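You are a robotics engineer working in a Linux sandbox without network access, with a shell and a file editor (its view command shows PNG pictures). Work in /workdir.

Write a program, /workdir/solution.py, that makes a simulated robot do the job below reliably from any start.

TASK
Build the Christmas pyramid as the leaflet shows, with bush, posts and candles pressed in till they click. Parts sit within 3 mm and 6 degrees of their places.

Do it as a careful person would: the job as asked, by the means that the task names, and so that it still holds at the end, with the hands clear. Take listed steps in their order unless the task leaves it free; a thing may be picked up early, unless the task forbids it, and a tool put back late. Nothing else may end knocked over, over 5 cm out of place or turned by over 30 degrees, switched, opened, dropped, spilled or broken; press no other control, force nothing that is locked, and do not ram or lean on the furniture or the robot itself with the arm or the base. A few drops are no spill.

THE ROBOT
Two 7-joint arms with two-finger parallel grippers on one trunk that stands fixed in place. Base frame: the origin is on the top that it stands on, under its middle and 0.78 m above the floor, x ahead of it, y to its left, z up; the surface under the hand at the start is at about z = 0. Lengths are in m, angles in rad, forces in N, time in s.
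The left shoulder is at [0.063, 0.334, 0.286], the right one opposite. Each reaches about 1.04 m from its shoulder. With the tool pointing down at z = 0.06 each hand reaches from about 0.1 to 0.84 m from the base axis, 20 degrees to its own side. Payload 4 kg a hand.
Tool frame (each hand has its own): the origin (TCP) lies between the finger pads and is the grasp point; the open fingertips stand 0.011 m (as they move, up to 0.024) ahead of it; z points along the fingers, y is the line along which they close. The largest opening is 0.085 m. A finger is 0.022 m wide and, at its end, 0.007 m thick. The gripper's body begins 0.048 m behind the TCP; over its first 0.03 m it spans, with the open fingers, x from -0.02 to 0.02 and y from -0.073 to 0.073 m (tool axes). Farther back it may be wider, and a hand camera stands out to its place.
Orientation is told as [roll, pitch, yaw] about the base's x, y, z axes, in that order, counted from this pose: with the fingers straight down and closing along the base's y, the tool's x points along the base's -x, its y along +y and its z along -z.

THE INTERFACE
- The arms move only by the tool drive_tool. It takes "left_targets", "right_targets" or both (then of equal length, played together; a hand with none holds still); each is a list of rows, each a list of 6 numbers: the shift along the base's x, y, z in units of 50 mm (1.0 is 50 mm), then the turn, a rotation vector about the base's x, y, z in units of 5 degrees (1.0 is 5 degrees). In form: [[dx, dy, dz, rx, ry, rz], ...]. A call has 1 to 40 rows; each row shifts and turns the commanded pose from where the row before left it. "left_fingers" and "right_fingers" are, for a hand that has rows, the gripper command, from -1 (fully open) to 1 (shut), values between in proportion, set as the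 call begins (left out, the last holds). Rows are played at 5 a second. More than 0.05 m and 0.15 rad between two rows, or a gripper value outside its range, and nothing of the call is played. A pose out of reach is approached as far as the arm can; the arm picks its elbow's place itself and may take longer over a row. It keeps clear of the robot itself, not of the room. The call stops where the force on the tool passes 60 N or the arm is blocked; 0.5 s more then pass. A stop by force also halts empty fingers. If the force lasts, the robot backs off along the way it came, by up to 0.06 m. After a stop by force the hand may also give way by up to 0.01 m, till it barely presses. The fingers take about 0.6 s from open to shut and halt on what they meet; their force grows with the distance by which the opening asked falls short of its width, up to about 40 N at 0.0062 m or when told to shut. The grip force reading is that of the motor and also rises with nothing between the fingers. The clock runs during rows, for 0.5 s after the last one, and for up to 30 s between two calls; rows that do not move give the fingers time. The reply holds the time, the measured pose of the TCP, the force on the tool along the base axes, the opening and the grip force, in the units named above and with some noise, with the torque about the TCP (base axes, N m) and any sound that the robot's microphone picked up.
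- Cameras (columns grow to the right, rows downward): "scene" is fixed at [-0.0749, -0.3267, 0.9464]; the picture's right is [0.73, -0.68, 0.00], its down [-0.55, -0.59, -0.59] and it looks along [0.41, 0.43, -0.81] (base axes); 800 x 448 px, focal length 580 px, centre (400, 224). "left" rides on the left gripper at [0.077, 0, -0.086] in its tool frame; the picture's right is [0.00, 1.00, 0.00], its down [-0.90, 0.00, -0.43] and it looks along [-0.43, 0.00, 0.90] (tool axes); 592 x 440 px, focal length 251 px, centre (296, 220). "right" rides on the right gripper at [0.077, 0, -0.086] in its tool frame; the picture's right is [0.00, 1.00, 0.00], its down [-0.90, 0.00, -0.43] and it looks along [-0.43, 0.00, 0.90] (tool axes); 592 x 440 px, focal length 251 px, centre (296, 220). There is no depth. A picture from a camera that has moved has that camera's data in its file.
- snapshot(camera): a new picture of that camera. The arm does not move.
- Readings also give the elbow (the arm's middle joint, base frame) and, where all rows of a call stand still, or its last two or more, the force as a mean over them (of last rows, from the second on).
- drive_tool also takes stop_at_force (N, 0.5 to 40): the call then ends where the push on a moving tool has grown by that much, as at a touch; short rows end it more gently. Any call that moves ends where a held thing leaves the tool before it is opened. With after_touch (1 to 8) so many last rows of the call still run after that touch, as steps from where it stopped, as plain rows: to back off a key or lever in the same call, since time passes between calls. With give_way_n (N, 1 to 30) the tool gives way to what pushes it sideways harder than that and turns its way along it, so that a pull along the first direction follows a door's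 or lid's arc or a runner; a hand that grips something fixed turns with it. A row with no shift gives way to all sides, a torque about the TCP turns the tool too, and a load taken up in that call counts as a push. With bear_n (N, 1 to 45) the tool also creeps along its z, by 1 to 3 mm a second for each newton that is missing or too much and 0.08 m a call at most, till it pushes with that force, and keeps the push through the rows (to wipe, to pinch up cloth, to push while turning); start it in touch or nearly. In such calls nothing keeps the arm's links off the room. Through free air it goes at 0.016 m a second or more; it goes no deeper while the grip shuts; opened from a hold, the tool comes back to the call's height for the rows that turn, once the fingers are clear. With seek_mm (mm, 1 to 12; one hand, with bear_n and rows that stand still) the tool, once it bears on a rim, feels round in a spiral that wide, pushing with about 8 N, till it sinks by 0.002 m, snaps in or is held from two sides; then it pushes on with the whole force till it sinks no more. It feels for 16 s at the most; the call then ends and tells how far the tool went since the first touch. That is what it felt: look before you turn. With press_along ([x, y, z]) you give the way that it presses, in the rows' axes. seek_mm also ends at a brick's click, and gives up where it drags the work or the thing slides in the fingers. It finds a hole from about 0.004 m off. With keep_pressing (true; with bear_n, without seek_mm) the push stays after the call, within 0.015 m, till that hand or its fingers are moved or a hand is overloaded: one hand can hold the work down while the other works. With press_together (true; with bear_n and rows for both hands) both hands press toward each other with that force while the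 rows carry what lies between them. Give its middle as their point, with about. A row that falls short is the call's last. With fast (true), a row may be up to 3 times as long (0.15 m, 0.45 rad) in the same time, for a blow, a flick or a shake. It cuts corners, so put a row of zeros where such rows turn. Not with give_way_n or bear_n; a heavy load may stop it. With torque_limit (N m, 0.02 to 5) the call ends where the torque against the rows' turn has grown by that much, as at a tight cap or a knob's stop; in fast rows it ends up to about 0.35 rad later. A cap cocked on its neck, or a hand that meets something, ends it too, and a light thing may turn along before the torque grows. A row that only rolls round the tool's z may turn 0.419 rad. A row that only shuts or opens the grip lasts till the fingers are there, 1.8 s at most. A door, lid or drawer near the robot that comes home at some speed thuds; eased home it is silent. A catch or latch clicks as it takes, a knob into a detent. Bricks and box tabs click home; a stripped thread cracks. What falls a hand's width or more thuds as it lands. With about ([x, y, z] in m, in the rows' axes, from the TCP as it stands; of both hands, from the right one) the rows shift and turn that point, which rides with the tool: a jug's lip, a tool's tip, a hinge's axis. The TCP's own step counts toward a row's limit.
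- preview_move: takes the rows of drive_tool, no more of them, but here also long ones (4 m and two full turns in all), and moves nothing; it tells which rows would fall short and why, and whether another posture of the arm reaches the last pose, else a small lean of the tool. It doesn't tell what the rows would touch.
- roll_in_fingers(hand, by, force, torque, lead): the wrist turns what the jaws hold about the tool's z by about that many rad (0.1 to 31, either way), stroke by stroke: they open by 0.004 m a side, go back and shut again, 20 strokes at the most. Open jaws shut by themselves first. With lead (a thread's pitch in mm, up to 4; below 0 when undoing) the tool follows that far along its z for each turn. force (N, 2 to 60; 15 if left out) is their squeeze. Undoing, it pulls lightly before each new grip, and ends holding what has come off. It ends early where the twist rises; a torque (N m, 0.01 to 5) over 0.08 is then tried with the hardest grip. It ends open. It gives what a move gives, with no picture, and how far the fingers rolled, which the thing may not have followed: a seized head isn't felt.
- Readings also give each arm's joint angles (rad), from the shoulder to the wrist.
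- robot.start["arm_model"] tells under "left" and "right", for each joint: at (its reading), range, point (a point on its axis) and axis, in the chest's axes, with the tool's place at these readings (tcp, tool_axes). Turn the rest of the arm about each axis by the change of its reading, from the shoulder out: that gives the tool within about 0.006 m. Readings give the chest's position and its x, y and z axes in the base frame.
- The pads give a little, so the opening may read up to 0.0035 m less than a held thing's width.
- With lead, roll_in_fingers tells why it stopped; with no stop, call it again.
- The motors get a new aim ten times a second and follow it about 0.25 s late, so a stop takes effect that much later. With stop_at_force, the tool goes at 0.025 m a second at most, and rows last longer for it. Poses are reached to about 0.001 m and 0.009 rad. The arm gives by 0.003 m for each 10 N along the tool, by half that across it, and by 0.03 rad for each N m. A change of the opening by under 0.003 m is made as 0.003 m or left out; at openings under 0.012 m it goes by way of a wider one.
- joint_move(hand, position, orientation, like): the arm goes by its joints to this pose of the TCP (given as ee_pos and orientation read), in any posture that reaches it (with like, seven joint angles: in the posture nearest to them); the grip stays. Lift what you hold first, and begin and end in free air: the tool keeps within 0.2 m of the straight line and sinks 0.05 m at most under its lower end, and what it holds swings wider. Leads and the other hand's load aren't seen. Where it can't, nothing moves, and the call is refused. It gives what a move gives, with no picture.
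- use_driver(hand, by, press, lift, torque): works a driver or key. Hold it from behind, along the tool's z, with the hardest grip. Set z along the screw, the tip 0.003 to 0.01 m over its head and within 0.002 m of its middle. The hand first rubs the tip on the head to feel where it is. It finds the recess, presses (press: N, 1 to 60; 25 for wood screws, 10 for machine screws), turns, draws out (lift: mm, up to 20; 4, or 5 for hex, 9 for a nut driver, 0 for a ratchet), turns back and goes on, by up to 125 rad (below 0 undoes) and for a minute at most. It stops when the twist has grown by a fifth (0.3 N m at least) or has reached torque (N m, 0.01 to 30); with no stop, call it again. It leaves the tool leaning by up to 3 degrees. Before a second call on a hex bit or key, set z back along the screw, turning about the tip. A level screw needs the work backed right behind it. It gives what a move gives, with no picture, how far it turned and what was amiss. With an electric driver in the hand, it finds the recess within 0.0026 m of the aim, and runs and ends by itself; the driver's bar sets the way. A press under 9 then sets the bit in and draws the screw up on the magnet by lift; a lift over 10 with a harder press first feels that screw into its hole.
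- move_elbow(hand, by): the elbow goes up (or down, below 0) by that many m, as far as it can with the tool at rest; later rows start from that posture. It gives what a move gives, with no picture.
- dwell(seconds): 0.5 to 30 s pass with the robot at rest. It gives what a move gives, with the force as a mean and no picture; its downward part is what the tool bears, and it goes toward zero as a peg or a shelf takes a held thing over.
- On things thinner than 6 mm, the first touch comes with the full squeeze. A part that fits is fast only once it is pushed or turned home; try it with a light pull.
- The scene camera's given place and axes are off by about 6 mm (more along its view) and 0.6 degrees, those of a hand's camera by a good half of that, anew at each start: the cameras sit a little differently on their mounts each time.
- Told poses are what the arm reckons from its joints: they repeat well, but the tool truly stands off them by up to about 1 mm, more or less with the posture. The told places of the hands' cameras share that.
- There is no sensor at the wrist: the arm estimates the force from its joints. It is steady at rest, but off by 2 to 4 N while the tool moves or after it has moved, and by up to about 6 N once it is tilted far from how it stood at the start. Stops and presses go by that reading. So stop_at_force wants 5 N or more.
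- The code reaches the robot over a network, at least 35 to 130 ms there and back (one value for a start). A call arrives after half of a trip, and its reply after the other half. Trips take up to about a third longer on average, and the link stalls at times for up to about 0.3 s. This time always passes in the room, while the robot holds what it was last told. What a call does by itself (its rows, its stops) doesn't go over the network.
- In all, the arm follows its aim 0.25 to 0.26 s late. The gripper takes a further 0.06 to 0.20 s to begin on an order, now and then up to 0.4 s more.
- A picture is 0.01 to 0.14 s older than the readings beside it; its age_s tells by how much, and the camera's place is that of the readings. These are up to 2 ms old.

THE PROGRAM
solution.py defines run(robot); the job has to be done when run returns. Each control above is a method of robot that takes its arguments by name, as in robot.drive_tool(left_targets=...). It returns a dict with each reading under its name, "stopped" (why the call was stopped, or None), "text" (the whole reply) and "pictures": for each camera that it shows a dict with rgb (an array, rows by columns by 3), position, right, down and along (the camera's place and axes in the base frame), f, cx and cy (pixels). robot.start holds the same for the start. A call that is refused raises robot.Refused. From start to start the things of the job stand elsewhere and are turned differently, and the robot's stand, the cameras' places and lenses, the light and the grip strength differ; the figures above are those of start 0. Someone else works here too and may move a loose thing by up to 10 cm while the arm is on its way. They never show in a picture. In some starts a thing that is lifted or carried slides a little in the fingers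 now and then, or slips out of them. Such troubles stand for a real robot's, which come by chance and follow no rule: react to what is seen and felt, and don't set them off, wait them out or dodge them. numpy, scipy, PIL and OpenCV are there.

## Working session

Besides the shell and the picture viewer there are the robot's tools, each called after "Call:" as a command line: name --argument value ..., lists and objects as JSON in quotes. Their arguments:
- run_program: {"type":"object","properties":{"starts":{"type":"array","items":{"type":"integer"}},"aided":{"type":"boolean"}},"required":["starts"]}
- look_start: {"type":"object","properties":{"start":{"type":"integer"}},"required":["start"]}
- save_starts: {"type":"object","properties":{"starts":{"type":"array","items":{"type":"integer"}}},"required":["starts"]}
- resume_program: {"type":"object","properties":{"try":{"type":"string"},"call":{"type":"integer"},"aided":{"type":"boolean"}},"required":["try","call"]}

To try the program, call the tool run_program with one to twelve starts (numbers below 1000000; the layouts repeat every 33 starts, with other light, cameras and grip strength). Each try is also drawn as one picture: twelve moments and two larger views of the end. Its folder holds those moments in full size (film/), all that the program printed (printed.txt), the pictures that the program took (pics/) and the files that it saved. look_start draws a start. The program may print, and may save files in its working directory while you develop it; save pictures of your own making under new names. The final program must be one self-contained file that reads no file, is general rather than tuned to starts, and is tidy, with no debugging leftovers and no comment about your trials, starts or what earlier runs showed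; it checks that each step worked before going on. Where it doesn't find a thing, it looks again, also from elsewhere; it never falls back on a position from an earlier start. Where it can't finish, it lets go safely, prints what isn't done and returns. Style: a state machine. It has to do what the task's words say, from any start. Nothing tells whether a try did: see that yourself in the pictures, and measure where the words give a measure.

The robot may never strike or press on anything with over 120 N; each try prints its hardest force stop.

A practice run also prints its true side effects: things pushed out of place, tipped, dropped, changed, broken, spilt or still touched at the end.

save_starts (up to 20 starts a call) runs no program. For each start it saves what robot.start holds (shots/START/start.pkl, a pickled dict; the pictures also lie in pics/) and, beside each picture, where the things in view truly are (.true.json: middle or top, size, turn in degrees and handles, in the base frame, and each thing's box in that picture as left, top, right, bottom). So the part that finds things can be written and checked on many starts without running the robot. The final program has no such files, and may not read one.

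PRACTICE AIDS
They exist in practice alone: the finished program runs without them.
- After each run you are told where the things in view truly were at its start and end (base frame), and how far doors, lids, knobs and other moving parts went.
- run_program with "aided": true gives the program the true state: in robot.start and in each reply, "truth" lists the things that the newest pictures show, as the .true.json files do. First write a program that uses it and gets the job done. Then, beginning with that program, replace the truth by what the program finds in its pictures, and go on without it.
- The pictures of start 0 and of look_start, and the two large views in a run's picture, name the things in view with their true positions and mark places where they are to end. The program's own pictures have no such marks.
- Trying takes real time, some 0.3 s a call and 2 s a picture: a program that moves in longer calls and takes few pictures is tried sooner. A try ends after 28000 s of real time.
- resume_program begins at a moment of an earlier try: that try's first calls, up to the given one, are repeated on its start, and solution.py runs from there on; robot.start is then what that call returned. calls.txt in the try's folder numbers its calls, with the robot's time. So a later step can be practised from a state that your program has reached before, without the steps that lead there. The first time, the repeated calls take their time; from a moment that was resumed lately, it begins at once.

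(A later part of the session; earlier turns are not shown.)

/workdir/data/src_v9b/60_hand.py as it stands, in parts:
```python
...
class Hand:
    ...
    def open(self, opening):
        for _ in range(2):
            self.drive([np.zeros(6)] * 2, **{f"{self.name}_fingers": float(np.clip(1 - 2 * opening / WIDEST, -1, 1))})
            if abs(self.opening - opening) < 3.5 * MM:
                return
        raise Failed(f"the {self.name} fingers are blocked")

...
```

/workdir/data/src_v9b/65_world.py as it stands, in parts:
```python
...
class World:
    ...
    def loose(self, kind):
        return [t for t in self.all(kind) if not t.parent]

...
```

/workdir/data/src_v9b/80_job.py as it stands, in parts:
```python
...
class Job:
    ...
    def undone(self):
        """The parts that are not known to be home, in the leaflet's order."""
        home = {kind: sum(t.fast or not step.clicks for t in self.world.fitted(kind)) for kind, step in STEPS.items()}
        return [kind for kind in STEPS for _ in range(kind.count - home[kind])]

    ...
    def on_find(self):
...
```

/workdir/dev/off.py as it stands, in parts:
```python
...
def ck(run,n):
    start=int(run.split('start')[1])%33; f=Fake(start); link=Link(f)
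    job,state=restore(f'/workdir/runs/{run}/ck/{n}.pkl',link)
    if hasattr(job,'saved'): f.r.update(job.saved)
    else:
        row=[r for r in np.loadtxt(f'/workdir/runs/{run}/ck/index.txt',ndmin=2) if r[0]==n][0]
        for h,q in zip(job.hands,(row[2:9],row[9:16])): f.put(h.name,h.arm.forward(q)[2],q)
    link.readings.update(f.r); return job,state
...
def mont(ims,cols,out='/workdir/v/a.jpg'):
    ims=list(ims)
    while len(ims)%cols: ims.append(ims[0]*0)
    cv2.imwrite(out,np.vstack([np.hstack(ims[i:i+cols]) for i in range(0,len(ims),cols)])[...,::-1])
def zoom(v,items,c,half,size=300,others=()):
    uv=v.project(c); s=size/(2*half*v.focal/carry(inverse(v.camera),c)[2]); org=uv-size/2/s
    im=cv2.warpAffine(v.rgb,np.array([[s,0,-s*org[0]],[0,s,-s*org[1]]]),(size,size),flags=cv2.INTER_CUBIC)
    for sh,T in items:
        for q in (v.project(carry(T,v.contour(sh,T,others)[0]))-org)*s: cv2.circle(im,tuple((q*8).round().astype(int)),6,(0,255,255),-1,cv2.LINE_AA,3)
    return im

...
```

```bash
cd /workdir && cat src/60_hand.py src/75_measure.py
```

```text
# ---------------------------------------------------------------- the arms

GIVE = 0.44 * MM    # by which an arm yields to each newton


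class Failed(Exception):
    """Something did not go as planned; the state machine takes it from there."""


class NoWay(Failed):
    """A hand cannot get to a pose."""


class Refusal(NoWay):
    """The robot has refused a call."""


class Link:
    """The robot, with its newest readings."""

    def __init__(self, robot):
        self.robot, self.readings = robot, dict(robot.start)
        self.clicked = self.thudded = False

    def call(self, control, **arguments):
        try:
            reply = getattr(self.robot, control)(**arguments)
        except self.robot.Refused as refusal:
            raise Refusal(f"{control} was refused: {refusal}") from refusal
        self.readings.update(reply)
        heard = str(reply.get("heard"))
        self.thudded |= "thud" in heard
        for sound in re.findall(r"snap|click|pop", heard):
            self.clicked = sound != "pop"
        return reply


class Hand:
    """One arm with its gripper, its camera and the part that it holds."""

    def __init__(self, link, name):
        self.link, self.name, self.side = link, name, 1 if name == "left" else -1
        self.arm = Kinematics(link.readings["arm_model"][name], np.array(link.readings["chest position"]))
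        self.mount = Mount()
        self.other = self.load = None
        self.grip = self.girth = None   # the load's pose in the tool's frame, and its width between the pads
        self.parking = pose((0.30, 0.63 * self.side, 0.33), tool_turn(math.pi + 0.5 * self.side))
        self.parked_links = self.links(self.arm.best(self.parking)[0])

    def reading(self, key):
        return np.array(self.link.readings[f"{self.name}_{key}"], float)

    @property
    def tool(self):
        return pose(self.reading("ee_pos"), Rotation.from_euler("xyz", self.reading("orientation")).as_matrix() @ DOWN)

    @property
    def joints(self):
        return self.reading("joint angles")

    @property
    def opening(self):
        return float(self.reading("grip_width"))

    @property
    def shape(self):
        return hand_shape(half_mm(self.opening))

    @property
    def held(self):
        """The pose of the part in the fingers."""
        return self.tool @ self.grip

    @property
    def has_lost_load(self):
        return self.load is not None and self.opening < 2 * MM

    def links(self, joints):
        """The arm and the hand as ample capsules: two ends and a radius each."""
        elbow, wrist, tool = self.arm.forward(joints)
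        return [(self.arm.shoulder, elbow, 0.08), (elbow, wrist, 0.08), (wrist, carry(tool, -0.06 * Z), 0.1)]

    def call(self, control, **arguments):
        reply = self.link.call(control, **arguments)
        if self.load:
            self.load.place = self.held
            if reply.get("stopped"):
                self.link.call("dwell", seconds=1.0)
            if self.has_lost_load:
                raise Failed(f"the {self.load.kind.name} slipped out")
            if self.opening < self.girth - 3 * MM:
                self.grip, self.girth = self.sagged_grip(), self.opening
                self.load.place = self.held
                raise Failed(f"the {self.load.kind.name} has slid in the fingers")
        return reply

    def sagged_grip(self):
        """The grip once the load has slid down to where it is as thin as the opening."""
        down, tip = unit(-self.tool[2, :3] * (1, 0, 1)), fingertip(self.opening)
        for way in np.arange(0, 0.08, 2 * MM):
            x, y, z = (carry(self.grip, self.load.kind.shape.skin) + way * down).T
            pinched = y[(abs(x) < 11 * MM) & (tip - 38 * MM < z) & (z < tip)]
            if len(pinched) and np.ptp(pinched) < self.opening + 2 * MM:
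                return shifted(self.grip, way * down)
        return self.grip

    def drive(self, moves, **options):
        """Plays moves of a shift and a turn each, one in a row, and lets the arm settle."""
        rows = np.array([*moves, np.zeros(6)]) / np.repeat([0.05, 5 * DEG], 3)
        return self.call("drive_tool", **{f"{self.name}_targets": rows.tolist()}, **options)

    def step(self, shift, spin=(0, 0, 0), speed=0.12, **options):
        """Shifts and turns the tool in a straight line."""
        count = max(np.linalg.norm(shift) / (0.2 * speed), np.linalg.norm(spin) / 0.1)
        count = min(39, max(1, math.ceil(count)))
        return self.drive([np.r_[shift, spin] / count] * count, **options)

    def move(self, goal, speed=0.12, **options):
        for _ in range(2):
            stopped = self.step(*np.split(difference(self.tool, goal), 2), speed, **options)["stopped"]
            if stopped or gap(self.tool, goal)[0] < 1.5 * MM:
                break
        self.expect(goal)

    def follow(self, tools):
        """Passes through tool poses that lie close together."""
        self.drive([difference(a, b) for a, b in itertools.pairwise([self.tool, *tools])], stop_at_force=12)
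        self.expect(tools[-1])

    def sink(self, direction, way, force=4.0):
        """Feels forward in short strides until a force builds up or a click sounds, and leaves no push behind."""
        start, idle, clicked = self.tool[:3, 3], self.reading("wrist_force"), self.link.clicked
        asked = lag = 0.0
        while asked < way - 0.1 * MM and lag < force * GIVE and self.link.clicked == clicked:
            stride = min(4.5 * MM, way - asked)
            if self.step(stride * direction, speed=0.025)["stopped"]:
                raise Failed(f"the {self.name} hand was stopped")
            asked += stride
            lag = asked - (self.tool[:3, 3] - start) @ direction
            log('    sink', asked * 1000, 'lag', lag * 1000, self.reading('wrist_force') - idle, detail=True)  #dev
            if (idle - self.reading("wrist_force")) @ direction > force + 4:
                break
        if lag > 1.2 * MM:
            self.step(-(lag - 0.3 * MM) * direction, speed=0.05)

    def move_joints(self, goal, joints, splits=3):
        """Goes straight from joint angles to joint angles; a swing that is too wide for one call is halved."""
        path = np.array([self.arm.forward(posture)[2][:3, 3] for posture in np.linspace(self.joints, joints, 9)])
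        ends = path[[0, -1]]
        try:
            if segment_distance(path, *ends).max() > 0.17 or path[:, 2].min() < ends[:, 2].min() - 0.04:
                raise Refusal("the swing is too wide")
            self.call("joint_move", hand=self.name, position=goal[:3, 3].tolist(), like=joints.tolist(),
                      orientation=roll_pitch_yaw(goal[:3, :3] @ DOWN))
        except Refusal:
            if not splits:
                raise
            middle = (self.joints + joints) / 2
            self.move_joints(self.arm.forward(middle)[2], middle, splits - 1)
            self.move_joints(goal, joints, splits - 1)
        self.expect(goal)

    def expect(self, goal):
        distance, angle = gap(self.tool, goal)
        if distance > 4 * MM or angle > 2.5 * DEG:
            raise NoWay(f"the {self.name} hand ended {distance / MM:.0f} mm and {angle / DEG:.0f} degrees short")

    def shut(self):
        for _ in range(2):
            if not self.drive([np.zeros(6)] * 2, **{f"{self.name}_fingers": 1.0})["stopped"]:
                return
        raise Failed(f"the {self.name} fingers were stopped")

    def open(self, opening):
        for _ in range(2):
            self.drive([np.zeros(6)] * 2, **{f"{self.name}_fingers": float(np.clip(1 - 2 * opening / WIDEST, -1, 1))})
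            if abs(self.opening - opening) < 3.5 * MM:
                return
        raise Failed(f"the {self.name} fingers are blocked")

    def look(self):
        picture = self.call("snapshot", camera=self.name)["pictures"][self.name]
        loads = [hand.load.body for hand in (self, self.other) if hand.load]
        return View(picture, self.mount, self.opening, [*loads, (self.other.shape, self.other.tool)])


# ---------------------------------------------------------------- keeping track of the parts

FOUND = 0.42    # the score from which a fit is believed


def around(point, reach):
    return point[0] - reach, point[0] + reach, point[1] - reach, point[1] + reach


def occluders(world, thing):
    """What stands about and may hide a thing."""
    return world.bodies(thing, *(hand.load for hand in world.hands))


def fit_grip(world, hand, views):
    """Fits the held part's pose. One camera sees too little of a slide between the pads; with two it is sought."""
    shape, others, start, axes = hand.load.kind.shape, occluders(world, hand.load), hand.held, hand.tool[:3, :3]
    pivot = carry(inverse(hand.grip), (fingertip(hand.opening) - 6 * MM) * Z)
    notch = min(6 * DEG, 5 * MM / np.linalg.norm(shape.sparse - pivot, axis=1).max())

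    def fit_from(place, loose, **options):
        spread = (loose * MM, 0.7 * MM, loose * MM, 1 * DEG, 1.5 * loose * DEG, 1 * DEG)
        return refine(shape, place, views, spread, others, axes=axes, pivot=pivot, **options)

    def best_slide(shifts, notches):
        slides = [nudge(start, np.r_[axes @ (x * MM, 0, z * MM), axes[:, 1] * k * notch], carry(start, pivot))
                  for x, z in shifts for k in notches]
        rough = sorted((fit_from(place, 2, slacks=(3, 2, 1.5)) for place in slides), key=lambda fit: -fit.score)
        return best_fit(fit_from(fit.place, 2) for fit in rough[:4])

    watched = len(views) > 1
    kept = fit_from(start, 2 if watched else 0.7)
    if not watched and kept.score > 0.5:
        return kept
    slid = best_slide([(0, 0), (0, 4), (0, 8), (0, 12), (0, -4), (4, 2), (-4, 2)], (0, 1, -1, 2.2, -2.2, 3.7, -3.7, 5.5, -5.5))
    log('grip', kept.score, kept.count, eul(inverse(hand.tool) @ kept.place @ inverse(hand.grip)), 'slid', slid.score, eul(inverse(hand.tool) @ slid.place @ inverse(hand.grip)), 'was', truth_of(hand.link, Thing(hand.load.kind, start)), 'now', truth_of(hand.link, Thing(hand.load.kind, kept.place))[1:2], detail=slid.score < kept.score + 0.05 and gap(kept.place, start)[0] < 0.002)  #dev
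    fit = slid if slid.score > kept.score + (0.05 if watched else 0.12) else kept
    if watched and fit.score < 0.5:
        far = best_slide(itertools.product((-6, 0, 6), range(-12, 43, 6)), np.arange(-13.5, 14, 1.5))
        log('far slide', far.score, far.count, eul(inverse(hand.tool) @ far.place @ inverse(hand.grip)))  #dev
        if far.score > max(0.5, fit.score + 0.1):
            return far
    return fit


def track_foot(world, views):
    """Finds the foot anew, even where it has been moved; tells whether it is where the views would show it."""
    foot = world.first(FOOT)
    spread = [2 * MM] * 2 + [0.7 * MM] + [0.05 * DEG] * 2 + [1.5 * DEG]
    fit = refine(FOOT.shape, foot.place, views, spread, occluders(world, foot))
    log('foot', fit.score, fit.count, eul(fit.place), detail=fit.score > 0.55)  #dev
    if fit.count < 100:
        return True
    if fit.score < FOUND:
        fit = best_fit([fit, *search(FOOT, views, around(foot.middle, 0.15), world)])
    if fit.score > FOUND:
        world.shift(foot, min(likenesses(FOOT, fit.place), key=lambda place: gap(place, foot.place)[1]))
    return fit.score > FOUND


def register(world, view):
    """Corrects a view's place so that it agrees with the other camera on where the foot is."""
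    foot = world.first(FOOT)
    fit = refine(FOOT.shape, foot.place, [view], [2 * MM] * 3 + [0.05 * DEG] * 3, occluders(world, foot))
    log('register', fit.score, fit.count, eul(inverse(foot.place) @ fit.place), detail=fit.score > 0.5 and fit.count > 100)  #dev
    if fit.score > FOUND:
        view.told = foot.place @ inverse(fit.place) @ view.told


def track_spindle(world, views):
    """Finds how the spindle leans in its bush; tells whether it was seen."""
    spindle, pivot = world.first(SPINDLE), 0.01 * Z
    upright, others = STEPS[SPINDLE].resting(spindle.parent, 0), occluders(world, spindle)
    starts = [nudge(upright, np.r_[0, 0, 0, lean * DEG], carry(upright, pivot)) for lean in [0 * X, *0.8 * circle(6)]]
    fits = [refine(SPINDLE.shape, start, views, [0.3 * MM] * 3 + [0.5 * DEG] * 2 + [0.01 * DEG], others, pivot=pivot)
            for start in starts]
    fit = max(fits, key=lambda fit: fit.score - 0.02 * (lean_of(fit.place) / DEG) ** 2)
    seen = fit.score > 0.35 and lean_of(fit.place) < 2.5 * DEG
    log('spindle', fit.score, fit.count, eul(fit.place), truth_of(world.hands[0].link, Thing(SPINDLE, fit.place)), detail=fit.score > 0.5)  #dev
    for v in views: show('spindle', v, [(SPINDLE.shape, fit.place)], others, carry(fit.place, 0.16 * Z))  #dev
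    if seen:
        world.shift(spindle, fit.place)
    return seen


def track_rotor(world, rotor, views):
    """Finds how the turntable or the hub has turned and tipped; tells whether it was seen."""
    kind, others, period = rotor.kind, occluders(world, rotor), 2 * math.pi / rotor.kind.folds
    centre = STEPS[SPINDLE].resting(world.first(FOOT), 0) @ STEPS[kind].seats[0]
    spread = [1 * MM] * 2 + [0.6 * MM] + [1.2 * DEG] * 2 + [8 * DEG]
    starts = [pose(centre[:3, 3], turn(Z * (yaw_of(rotor.place) + angle))) for angle in (steps(period, 9 * DEG) - 0.5) * period]
    fit = best_fit(refine(kind.shape, start, views, spread, others) for start in [rotor.place, *starts])
    log(kind.name, fit.score, fit.count, eul(fit.place), truth_of(world.hands[0].link, Thing(kind, fit.place)), detail=fit.score > 0.55 and gap(fit.place, rotor.place)[1] < 3 * DEG)  #dev
    if fit.score < FOUND or fit.count < 60:
        return False
    place = min(likenesses(kind, fit.place), key=lambda p: gap(p, rotor.place)[1])
    riders = [t for t in world.things if t.parent is rotor and not t.doubted]
    if gap(place, rotor.place)[1] > 6 * DEG and 0 < len(riders) < kind.folds:
        solid = world.bodies(*riders, *(hand.load for hand in world.hands))
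        place = max(likenesses(kind, place), key=lambda p: sum(
            refine(t.kind.shape, p @ inverse(rotor.place) @ t.place, views, [1 * MM] * 3 + [2 * DEG] * 3, solid).score
            for t in riders))
    world.shift(rotor, place)
    return True


def in_seat(world, thing, views):
    """Whether the views show a fitted part in its seat; None where they show too little of it."""
    kind, step = thing.kind, STEPS[thing.kind]
    rest = step.resting(thing.parent, thing.seat)
    if kind in (TURNTABLE, HUB):
        track_rotor(world, thing, views)
        rest = spun_like(rest, thing.place)
    lean = 0.6 * DEG if kind is SPINDLE else 2 * DEG
    fit = refine(kind.shape, rest, views, [1.2 * MM] * 3 + [lean] * 2 + [2.5 * DEG], occluders(world, thing), pivot=0 * Z)
    distance, angle = gap(rest, fit.place)
    good = fit.score > 0.36 and distance < 3.5 * MM and angle < 6 * DEG
    log('seat?', kind.name, thing.seat, good, fit.score, fit.count, eul(inverse(rest) @ fit.place), truth_of(world.hands[0].link, Thing(kind, fit.place)), detail=good and fit.score > 0.52)  #dev
    for v in views[:1 if good else 3]: show('seat', v, [(kind.shape, fit.place)], occluders(world, thing))  #dev
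    if fit.count < 30:
        return None
    if good and kind not in (SPINDLE, TURNTABLE, HUB) and not thing.fast:
        thing.place = fit.place
    return good


def stuck(world, thing, views):
    """The best fit for a part that stands above its seat."""
    step = STEPS[thing.kind]
    rest = spun_like(step.resting(thing.parent, thing.seat), thing.place)
    return best_fit(refine(thing.kind.shape, shifted(rest, rise * Z), views, [3 * MM] * 3 + [8 * DEG] * 3, occluders(world, thing))
                    for rise in np.arange(4 * MM, step.depth + 3 * MM, 4 * MM))


def pinned(world, thing):
    """Whether a part cannot have left its seat, as it has clicked or another is threaded on over it."""
    stack = (SPINDLE, *THREADED)
    over = stack[stack.index(thing.kind) + 1:] if thing.kind in stack else ()
    return thing.fast or any(not t.doubts for kind in over for t in world.fitted(kind))


def review_fitted(world, views):
    """Doubts the fitted parts that are not seen in their seats, and frees those that are seen above them."""
    track_foot(world, views)
    for thing in [t for kind in STEPS for t in world.fitted(kind)]:
        near = nearest_views(views, thing.middle, 5)
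        verdict = in_seat(world, thing, near) if near and thing in world.things and not thing.fast else None
        if verdict is None:
            continue
        thing.doubts = 0 if verdict or pinned(world, thing) else thing.doubts + 1
        if thing.doubted:
            fit = stuck(world, thing, near)
            log('stuck?', fit.score, eul(fit.place))  #dev
            if fit.score > 0.55 and not np.less(gap(fit.place, thing.place), (3.5 * MM, 8 * DEG)).all():
                world.remove(thing)
                world.add(thing.kind, fit.place)


def review_loose(world, things, views):
    """Corrects the poses of loose parts that the views show well; gives those that seem to be gone."""
    gone = []
    for thing in things:
        near = nearest_views(views, thing.middle, 4)
        if len(near) >= 2:
            fit = locate(thing.kind, thing.place, near, world, occluders(world, thing))
            if fit.count > 60 and fit.score > 0.55:
                thing.place = fit.place
            elif fit.count > 100 and fit.score < 0.3 and thing.kind is not VANE_HOLDER:
                log('gone', thing.kind.name, fit.score, fit.count, eul(thing.place))  #dev
                gone.append(thing)
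    return gone


def leaners(world, kind, views, others):
    """Fits for a kind of part in those of its stands that are not known to be taken."""
    stands = [place for shape, place in world.stands if shape is STANDS.get(kind)
              and all(gap(place, thing.place)[0] > 0.01 for thing in world.all(kind))]
    nears = [nearest_views(views, carry(place, kind.shape.middle), 4) for place in stands]
    return [locate_in_stand(kind, place, near, world, others) for place, near in zip(stands, nears) if len(near) > 1]


def credible(kind, fit, doubted, mirages):
    """Whether a fit is neither a part that may still be in its seat nor one that has often proved false from near by."""
    strong = fit.score > 0.55
    if any(overlap(kind.shape, fit.place, *t.body) for t in doubted if not strong or gap(fit.place, t.place)[0] < 6 * MM):
        return False
    return sum(other is kind and gap(fit.place, place)[0] < 0.015 for other, place in mirages) < (5 if strong else 2)


def find_missing(world, views, box, mirages):
    """Adds the missing parts that the views show; gives the places of matches too poor to be believed."""
    leads = []
    for kind in (TURNTABLE, HUB, BEAM, POST, SPINDLE, CANDLE, SPRUCE, VANE, BUSH, VANE_HOLDER):
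        for model in (stood(kind), kind) if kind in STANDS else (kind,):
            wanted, doubted = world.missing(kind), [t for t in world.all(kind) if t.doubted]
            if not wanted:
                break
            others = world.bodies(*doubted)
            fits = search(model, views, box, world, others, wanted, leaners(world, model, views, others))
            log('found', kind.name, [f.score for f in fits[:wanted + 1]], [eul(f.place).round().astype(int).tolist() for f in fits[:wanted]] if kind is not VANE_HOLDER else '')  #dev
            fits = [fit for fit in fits if credible(kind, fit, doubted, mirages)]
            for fit in fits[:wanted]:
                if fit.score > FOUND + 0.08 * bool(doubted):
                    world.add(kind, fit.place)
                    if model is not kind:
                        world.stands.append((STANDS[kind], fit.place))
                elif kind is not VANE_HOLDER:
                    leads.append(fit)
    return [fit.place[:3, 3] for fit in sorted(leads, key=lambda fit: -fit.score) if fit.score > 0.3]
```

```bash
cd /workdir && cat v/t26.py; cat v/t33.py; cat v/t31.py; cat dev/off.py; ls runs | tail -30; ls runs/034_start218 runs/034_start218/ck | head -60
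```

```text
exec(open('/workdir/dev/off.py').read())
import collections
def why(job,t):
    w,P=job.world,job.planner; site=P.site_of(t); C=collections.Counter(); ok=[]
    for h in job.hands:
        for g in GRASPS[t.kind]:
            S=Stances(P,h,g,[site])
            for place in likenesses(t.kind,t.place):
                tool=place@g.tool
                if tool[2,2]>=-.35: continue
                if w.height(jaws_shape(half_mm(g.width)),tool)<=1.2*MM: C[h.name,'table']+=1; continue
                if -h.side*tool[1,3]>=.22: C[h.name,'across']+=1; continue
                q,c=h.arm.best(tool)
                if c>=8: C[h.name,'ik']+=1; continue
                st=Stance(c,site,place,tool); sh=hand_shape(half_mm(g.width))
                if not S.room(st,g.width,[0*Z,.012*Z,site.rise*Z,(site.rise+.03)*Z]):
                    z=w.zone_room(carry(tool,sh.sparse)).min(); r=w.robot_room(sh,tool,h.other.parked_links)
                    C[h.name,'zone' if z<.0015 else 'robot' if r<0 else 'things']+=1; continue
                if not list(S.ways_in(st)): C[h.name,'ways']+=1; continue
                ok.append((h.name[0],*tooleul(g.tool),round(c,1)))
    builtins.print(dict(C),ok)
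if __name__=='__main__':
  for a in sys.argv[1:]:
    run,n=a.split(':'); job,st=ck(run,int(n))
    if st.name=='FIND': job.on_find()
    for t in job.world.loose(job.undone()[0]): builtins.print(run,fmt(eul(t.place))); why(job,t)
exec(open('/workdir/dev/mc.py').read().replace("if __name__=='__main__'","if 0"))
run,n=sys.argv[1].split(':'); job,st=ck(run,int(n))
if st.name=='FIND': job.on_find()
w,P=job.world,job.planner; t=w.loose(job.undone()[0])[0]; site=P.site_of(t); sp=P.spare_sites(t); seats=P.seats(t)
builtins.print(len(sp),'spare sites')
for g in GRASPS[t.kind]:
  for h in job.hands:
    s=P.stance(h,g,[site])
    if s:
        a,b=P.stance(h,g.held,seats),P.stance(h,g,sp)
        builtins.print(h.name,tooleul(g.tool),g.width,'%.1f take %.1f'%(g.cost,s.cost),'seat',a and round(a.cost,1),'spare',b and round(b.cost,1))
exec(open('/workdir/dev/mc.py').read().replace("if __name__=='__main__'","if 0"))
for a in sys.argv[1:]:
    run,n=a.split(':'); job,st=ck(run,int(n))
    if st.name=='FIND': job.on_find()
    kind=job.undone()[0]; t=job.world.loose(kind)[0]; e=eul(t.place); t0=time.process_time(); job.on_choose(); p=job.plan
    builtins.print(a,fmt(e),p and (p.hand.name,tooleul(p.grasp.tool),p.grasp.width,round(p.take.cost,1)),chain(job,t),'%.1f'%(time.process_time()-t0))
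# offline: load the dev build and a checkpoint.  from dev.off import *
import sys,os
sys.argv=sys.argv
exec(compile(open('/workdir/solution.py').read(),'solution.py','exec'))
exec(open('/workdir/dev/fake.py').read())
def log(*a,detail=False): print(' '.join(map(fmt,a)))
def ck(run,n):
    start=int(run.split('start')[1])%33; f=Fake(start); link=Link(f)
    job,state=restore(f'/workdir/runs/{run}/ck/{n}.pkl',link)
    if hasattr(job,'saved'): f.r.update(job.saved)
    else:
        row=[r for r in np.loadtxt(f'/workdir/runs/{run}/ck/index.txt',ndmin=2) if r[0]==n][0]
        for h,q in zip(job.hands,(row[2:9],row[9:16])): f.put(h.name,h.arm.forward(q)[2],q)
    link.readings.update(f.r); return job,state
import json
def pic(run,name):
    p=json.load(open(f'/workdir/runs/{run}/pics/{name}.json')); p['rgb']=cv2.imread(f'/workdir/runs/{run}/pics/{name}.png')[...,::-1].copy(); return p
def mont(ims,cols,out='/workdir/v/a.jpg'):
    ims=list(ims)
    while len(ims)%cols: ims.append(ims[0]*0)
    cv2.imwrite(out,np.vstack([np.hstack(ims[i:i+cols]) for i in range(0,len(ims),cols)])[...,::-1])
def zoom(v,items,c,half,size=300,others=()):
    uv=v.project(c); s=size/(2*half*v.focal/carry(inverse(v.camera),c)[2]); org=uv-size/2/s
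    im=cv2.warpAffine(v.rgb,np.array([[s,0,-s*org[0]],[0,s,-s*org[1]]]),(size,size),flags=cv2.INTER_CUBIC)
    for sh,T in items:
        for q in (v.project(carry(T,v.contour(sh,T,others)[0]))-org)*s: cv2.circle(im,tuple((q*8).round().astype(int)),6,(0,255,255),-1,cv2.LINE_AA,3)
    return im

def pic_names(run):
    "call number -> picture name"
    import glob
    names=sorted((os.path.basename(n)[:-5] for n in glob.glob(f'/workdir/runs/{run}/pics/*.json')),key=lambda n:int(n.split('_')[0]))[3:]
    snaps=[int(l.split()[0]) for l in open(f'/workdir/runs/{run}/calls.txt') if 'snapshot' in l]
    return dict(zip(snaps,names)) if len(snaps)==len(names) else {}
029_start85
029_start86
029_start89
030_start81
031_start81
032_start200
032_start201
032_start202
032_start203
032_start204
032_start205
032_start206
032_start207
032_start208
032_start209
032_start210
032_start211
033_start202
034_start212
034_start213
034_start214
034_start215
034_start216
034_start217
034_start218
034_start219
034_start220
034_start221
034_start222
034_start223
runs/034_start218:
calls.txt
ck
film
film.png
log.txt
o
pics
printed.txt
solution.py

runs/034_start218/ck:
103.pkl
114.pkl
118.pkl
125.pkl
132.pkl
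138.pkl
142.pkl
146.pkl
150.pkl
154.pkl
50.pkl
61.pkl
70.pkl
83.pkl
94.pkl
96.pkl
index.txt
```

```bash
cd /workdir && cat lg.sh ev.sh; ./lg.sh 034_start218 | tail -45 | cut -c1-260; python3 v/t26.py 034_start218:125 034_start223:72 2>&1 | tail -8 | cut -c1-400
```

```text
#!/bin/bash
# lg.sh run [from-call] [to-call] [all] : compact log ('all' = with detail lines)
uniq /workdir/runs/$1/log.txt | sed 's/stopped in row [0-9]* ([a-z]* hand): //; s/; the commanded pose.*//; s/ None//g; s/-0\.00/0/g; s/0\.00/0/g; s/-0\.0\([] ]\)/0\1/g; s/, / /g' | awk -F/ -v n=${2:-0} -v m=${3:-99999} '!(($1+0<n || $1+0>m) && $1 ~ /^[0-9]+$/)' | { if [ -n "$4" ]; then cat; else grep -v '^[0-9/]* ~'; fi; } | cut -c1-${W:-170}
#!/bin/bash
# ev.sh run from to : events only
W=${W:-125} ./lg.sh $1 ${2:-52} ${3:-99999} | grep -E 'DROP|FAILED|SKIP|said|found|gone|REPLAN|seat None|FLATTEN|  !|Error|stuck|replann|UNWATCH|SQUARE|REFUSED'"${X:+|$X}" | grep -vE 'holder|found [a-z]* \(\) \(\)|thud|slipped out|found [a-z]* \(0\.[0-3]' | sed 's/grasp.*//; s/joint_move was refused: //' | awk '{k=$0; sub(/^[^ ]* /,"",k); if(k==p){n++} else {if(n)print "   x" n; n=0; print}; p=k}'
25/50 calibrated left 7 [1.8 0.4 5.5 0.0 0.3 -0.1] [359.3 118.7 8.8 0 -0.1 0.1] [0.05 0.02 0] 0.67
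50/93 calibrated right 7 [1.1 1.7 4.0 0.2 0.0 -0.1] [359.0 120.8 9.1 0.2 0.2 -0.3] [0.01 0.01 0] 0.75
50/93 found turntable (0.67 0.18) ((442 -223 10 0 0 60))
50/93 found hub (0.48 0.22) ((455 270 10 0 0 0))
50/93 found beam (0.45 0.43) ((103 236 4 1 -3 9))
50/93 found post (0.56 0.54 0.25) ((470 -10 10 0 0 -13) (470 -70 10 0 0 -2))
50/93 found spindle (0.65 0.36) ((470 -130 10 0 0 0))
50/93 found candle (0.74 0.68 0.67 0.65 0.19) ((334 -173 12 -1 1 -11) (334 -45 14 0 1 -6) (334 -109 12 1 1 -6) (334 -238 10 0 0 -10))
50/93 found spruce (0.50 0.50 0.50) ((376 -28 10 0 0 0) (280 -183 13 -1 2 0) (420 -51 10 0 0 -1))
50/93 found vane (0.71 0.70 0.69 0.69 0.66 0.61 0.23) ((203 479 8 -3 4 1) (364 413 8 -3 4 1) (363 348 8 -2 3 0) (203 348 8 -3 4 0) (204 414 8 -3 4 0) (249 561 -2 -32 9 14
50/93 found bush (0.66 0.25) ((354 292 8 0 0 7))
50/93 found vane holder (0.57 0.54 0.48 0.46 0.42 0.29 0.25) 
50/93 PLAN bush left seat 0 cost 0.11 1.13 grasp (-4 0 40 0 -12 0) take (358 294 47 0 -12 -158) 36 put (364 122 70 0 -12 -150) 36
83/172 FITTED bush 0  askew 0
83/172 PLAN spindle left seat 0 cost 0.09 0.02 grasp (0 0 129 0 0 0) take (470 -130 139 0 0 135) 24 put (360 118 160 0 0 -180) 24
95/195   ! drive_tool the held thing left the tool
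96/197 FAILED ALIGN the spindle slipped out
103/213 gone spruce 0.06 291.89 [376.1 -28.2 10.4 0 0.0 0.0]
103/213 gone spruce 0.05 308.18 [419.9 -51.3 9.9 0 0 -0.8]
103/213 found spindle (0.33 0.25) ((637 -89 1 1 1 -12))
103/213 found spindle (0.65 0.53) ((447 -124 20 -98 70 35))
103/213 found spruce (0.63 0.48 0.32) ((438 -40 24 -144 81 -47) (387 -123 23 178 85 -33))
103/213 found vane holder (0.34 0.32 0.27) 
103/213 PLAN spindle right seat 0 cost 2.24 1.33 grasp (23 0 87 0 62 0) take (388 -59 39 0 -31 -48) 24 put (365 95 119 0 62 -75) 24
117/251   ! joint_move stopped (right hand): the held thing left the tool
118/253 FAILED ALIGN the spindle slipped out
125/276 gone beam 0.30 459.66 [103.4 235.8 4.0 1.1 -3.3 9.3]
125/276 found beam (0.71 0.38) ((104 239 6 0 -3 9))
125/276 found spindle (0.26 0.16) ((30 -36 0 -4 0 29))
125/276 found spindle (0.64 0.25) ((50 -29 17 100 63 174))
125/276 found vane holder (0.11 0.01) 
125/276 said no way to take a spindle to its place
127/289 skipped view the right hand has no clear way
132/297 found vane holder (0.48 0.40 0.38) 
132/297 said no way to take a spindle to its place
138/315 found vane holder (0.34 0.33) 
138/315 said no way to take a spindle to its place
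142/325 found vane holder (0.32 0.27) 
142/325 said no way to take a spindle to its place
146/336 found vane holder (0.33 0.25) 
146/336 said no way to take a spindle to its place
150/346 found vane holder (0.31 0.30) 
150/346 said no way to take a spindle to its place
154/356 found vane holder (0.25 0.25) 
154/356 said no way to take a spindle to its place
foot 0.70 2302.54 [360.3 -79.4 8.7 0.1 -0.1 0.1]
flip? bush 4 -2.35 0.83
flip? bush 4 -3.08 3.25
flip? bush 4 -4.73 1.53
found bush (0.45 0.09) ((390 -55 36 41 87 -137))
found vane holder (0.55 0.39 0.35 0.30) 
034_start223 [390.2 -55.2 36.4 40.6 87.4 -136.5]
{('left', 'robot'): 8, ('left', 'things'): 95, ('left', 'ik'): 32, ('left', 'zone'): 15, ('right', 'robot'): 5, ('right', 'ik'): 43, ('right', 'things'): 83, ('right', 'zone'): 19} []
```

View /workdir/runs/034_start218/film.png

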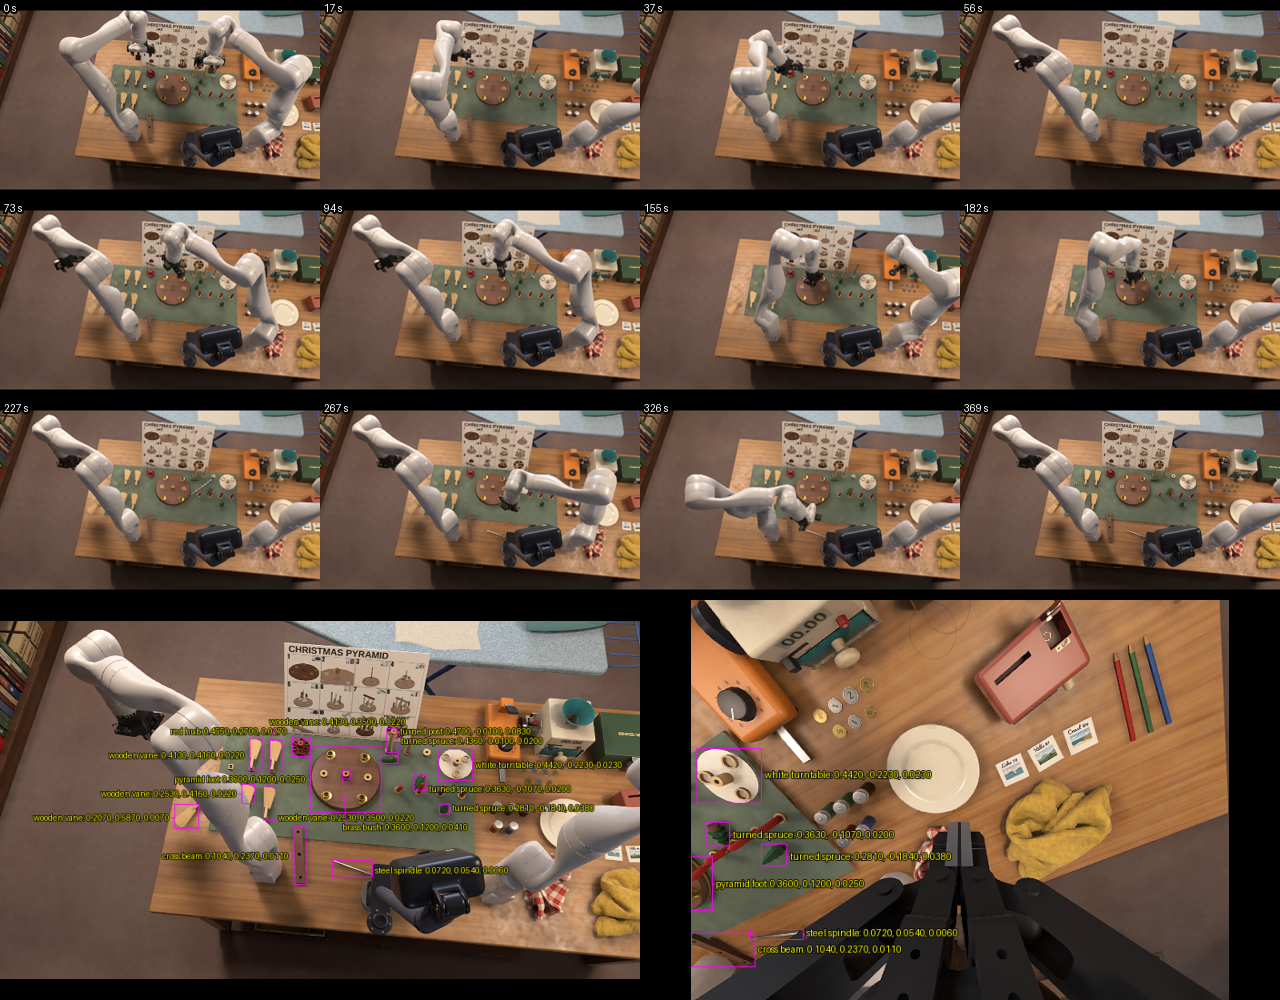

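```bash
cd /workdir && python3 v/t26.py 034_start218:125  2>&1 | tail -3 | cut -c1-400;  ./lg.sh 034_start223 | tail -22 | cut -c1-200; ls runs/034_start223/o | head -30; cat dev/mc.py | head -80
```

```text
found vane holder (0.11 0.01) 
034_start218 [49.5 -28.9 17.0 100.5 63.3 174.0]
{('left', 'table'): 158, ('left', 'ik'): 44, ('left', 'robot'): 96, ('right', 'table'): 158, ('right', 'robot'): 128, ('right', 'ik'): 12} []
51/96 found post (0.59 0.56 0.24) ((471 -209 9 0 0 15) (471 -269 9 0 0 -6))
51/96 found spindle (0.61 0.27) ((471 -329 9 0 0 0))
51/96 found candle (0.78 0.75 0.74 0.73 0.26) ((336 -244 10 1 0 9) (336 -309 9 0 0 -12) (336 -439 9 0 0 -10) (336 -374 9 0 0 2))
51/96 found spruce (0.57 0.57 0.52) ((251 -464 9 0 0 -8) (380 -240 9 0 0 -1) (430 -257 9 0 0 -1))
51/96 found vane (0.81 0.76 0.75 0.74 0.73 0.72 0.30) ((205 150 10 -1 3 0) (143 218 2 -28 -4 -13) (291 410 1 -48 4 -66) (201 400 2 -32 5 -121) (364 150 10 -2 4 0) (364 21
51/96 found bush (0.73) ((342 70 9 0 0 -2))
51/96 found vane holder (0.70 0.59 0.57 0.27 0.27 0.26 0.25) 
51/96 PLAN bush right seat 0 cost 0.05 1.78 grasp (0 0 35 0 0 0) take (342 70 44 0 0 -92) 36 put (361 -79 64 0 0 -45) 36
62/143   ! joint_move stopped (right hand): the held thing left the tool
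63/145 FAILED ALIGN the bush slipped out
72/172 found bush (0.45 0.09) ((390 -55 36 41 87 -137))
72/172 found vane holder (0.55 0.39 0.35 0.30) 
72/172 said no way to take a bush to its place
80/218 found vane holder (0.42 0.34 0.32) 
80/218 said no way to take a bush to its place
88/263 found vane holder (0.40 0.33) 
88/263 said no way to take a bush to its place
96/306 found vane holder (0.42 0.35) 
96/306 said no way to take a bush to its place
104/350 said no way to take a bush to its place
112/396 said no way to take a bush to its place
120/437 said no way to take a bush to its place
0054_001_close.jpg
0056_002_close.jpg
# python3 dev/mc.py KIND scatter|drop seed n : dead ends of the planner for a part lying at random
exec(open('/workdir/dev/off.py').read())
def log(*a,**k): pass
K={k.name:k for k in STEPS}
def stage(run,kind):
    "the last CHOOSE checkpoint at which this kind is next"
    L=open(f'/workdir/runs/{run}/log.txt').read().split('\n'); n=None
    for i,l in enumerate(L):
        if '-- CHOOSE' in l: c=l.split('/')[0]
        if f' PLAN {kind.name} ' in l and 'seat None' not in l: n=c
    return ck(run,int(n))[0]
def draw_case(job,kind,mode,rng):
    w=job.world; t=w.loose(kind)[-1]; fy=w.first(FOOT).place[1,3]
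    if kind is VANE:
        for o in w.loose(kind)[:-1]: w.things.remove(o)
    while True:
        if mode=='scatter' and kind is BEAM: p=np.array([rng.uniform(.07,.25),fy+rng.uniform(-.2,.22),0]); att=[(0,0)]
        elif mode=='scatter' and kind in (TURNTABLE,SPRUCE): p=np.array([rng.uniform(.12,.58),fy+rng.uniform(-.44,-.15),0]); att=[(0,0)]
        elif mode=='scatter' and kind in (BUSH,HUB): p=np.array([rng.uniform(.16,.52),fy+rng.uniform(.08,.28),0]); att=[(0,0)]
        elif mode=='scatter': p=np.array([rng.uniform(.165,.535),fy+rng.uniform(.27,.48),0]); att=[(-32,11),(-32,11),(-32,11),(-50,4),(-87,-8),(94,-8)]
        else: p=np.array([rng.uniform(.15,.52),fy+rng.uniform(-.3,.35),0]); att=[(-32,11),(-32,11),(150,0),(150,0),(-87,-8),(94,-8)] if kind is VANE else kind.rests
        a=att[rng.integers(len(att))]; T=laid(kind.shape,rest_turn(rng.uniform(0,7),*a),p+.03*Z)
        for _ in range(4): T=shifted(T,-w.height(kind.shape,T)*Z*.999)
        if math.dist(p[:2],w.first(FOOT).place[:2,3])<.1: T=laid(kind.shape,T[:3,:3],p+.03*Z)
        if nearness(kind.shape,T,w.bodies(t))>.0004 and w.zone_room(carry(T,kind.shape.sparse)).min()>.002 and w.robot_room(kind.shape,T,[])>.01: t.place=T; return t,a
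def settle(w,t,a):
    p=t.place; m=carry(p,t.kind.shape.middle); T=laid(t.kind.shape,rest_turn(math.atan2(p[1,0],p[0,0]),*a),np.r_[m[:2],.03])
    for _ in range(4): T=shifted(T,-w.height(t.kind.shape,T)*Z*.999)
    t.place=T
def reaches(w,h,goal):
    vias=[pose((x,y*h.side,0.38),tool_turn(math.pi+yaw*h.side)) for yaw in (0,-1.3,1.3) for x,y in ((0.42,0.2),(0.36,0.48))]
    return any(any(routes(w,h,v,h.arm.best(v)[0],goal,m)) for m in (.02,.011) for v in vias)
def travels(job,p):
    w,h,r=job.world,p.hand,job.link.readings; old=dict(r); o=h.other
    r[h.name+'_grip_width']=p.take.opening; r[o.name+'_joint angles']=o.arm.best(o.parking)[0]
    ok=reaches(w,h,shifted(p.take.tool,BACK*p.take.away)); t=p.take.site.thing
    if ok and p.grasp.width:
        r[h.name+'_grip_width']=p.grasp.width; h.load,h.grip=t,inverse(p.take.tool)@p.take.place
        ok=reaches(w,h,shifted(p.take.tool,p.take.site.rise*Z)); h.load=None
    r.update(old); return ok
def chain(job,t):
    w,P=job.world,job.planner; seq=[]; P.failures=[]
    for _ in range(6):
        job.searches=0; job.plan=None
        st=job.on_choose()
        if st is not State.APPROACH: return seq+['DEAD']
        p=job.plan; o=p.take.site.thing
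        if not travels(job,p): seq.append('NOWAY'); P.failures.append((p.hand,p.take.tool)); continue
        if p.put.site.seat is not None: return seq+['fit']
        if not p.grasp.width and getattr(p,'shove',None) is not None: seq.append('drag'); o.place=shifted(o.place,p.shove); o.place=shifted(o.place,-w.height(*o.body)*Z)
        elif not p.grasp.width: seq.append('flat'); settle(w,o,(-32,11) if o.place[2,1]<0 else (150,0))
        else:
            seq.append('move' if o is t else 'clear'); o.place=p.put.place
            if not p.put.site.steady: seq[-1]='tip'; settle(w,o,o.kind.spares[0] if o.kind.spares else (0,0))
    return seq+['LOOP']
print=lambda *a:None
if __name__=='__main__':
    kind,mode,seed,n=K[sys.argv[1]],sys.argv[2],int(sys.argv[3]),int(sys.argv[4]); only=list(map(int,sys.argv[5:]))
    runs=['023_start82','023_start77','023_start68','023_start75','022_start41','022_start57']
    for i in only or range(seed,seed+n):
        job=stage(runs[i%len(runs)],kind); t,a=draw_case(job,kind,mode,np.random.default_rng(i)); e=eul(t.place).round().astype(int).tolist(); t0=time.process_time()
        builtins.print(i,e,'fy %.2f'%job.world.first(FOOT).place[1,3],' '.join(chain(job,t)),'%.0fs'%(time.process_time()-t0),flush=True)
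```

```bash
cd /workdir && cat > v/t41.py <<'E'
exec(open('/workdir/dev/off.py').read())
run,n=sys.argv[1].split(':'); job,st=ck(run,int(n)); views=job.views
if st.name=='FIND': job.on_find()
t=job.world.loose(job.undone()[0])[0]
half=float(sys.argv[2])
mont([zoom(v,[(t.kind.shape,t.place)] if k else [],t.middle,half) for k in (0,1) for v in views[:4]],4)
E
python3 v/t41.py 034_start223:72 0.06 >/dev/null
```

```text
(no output)
```

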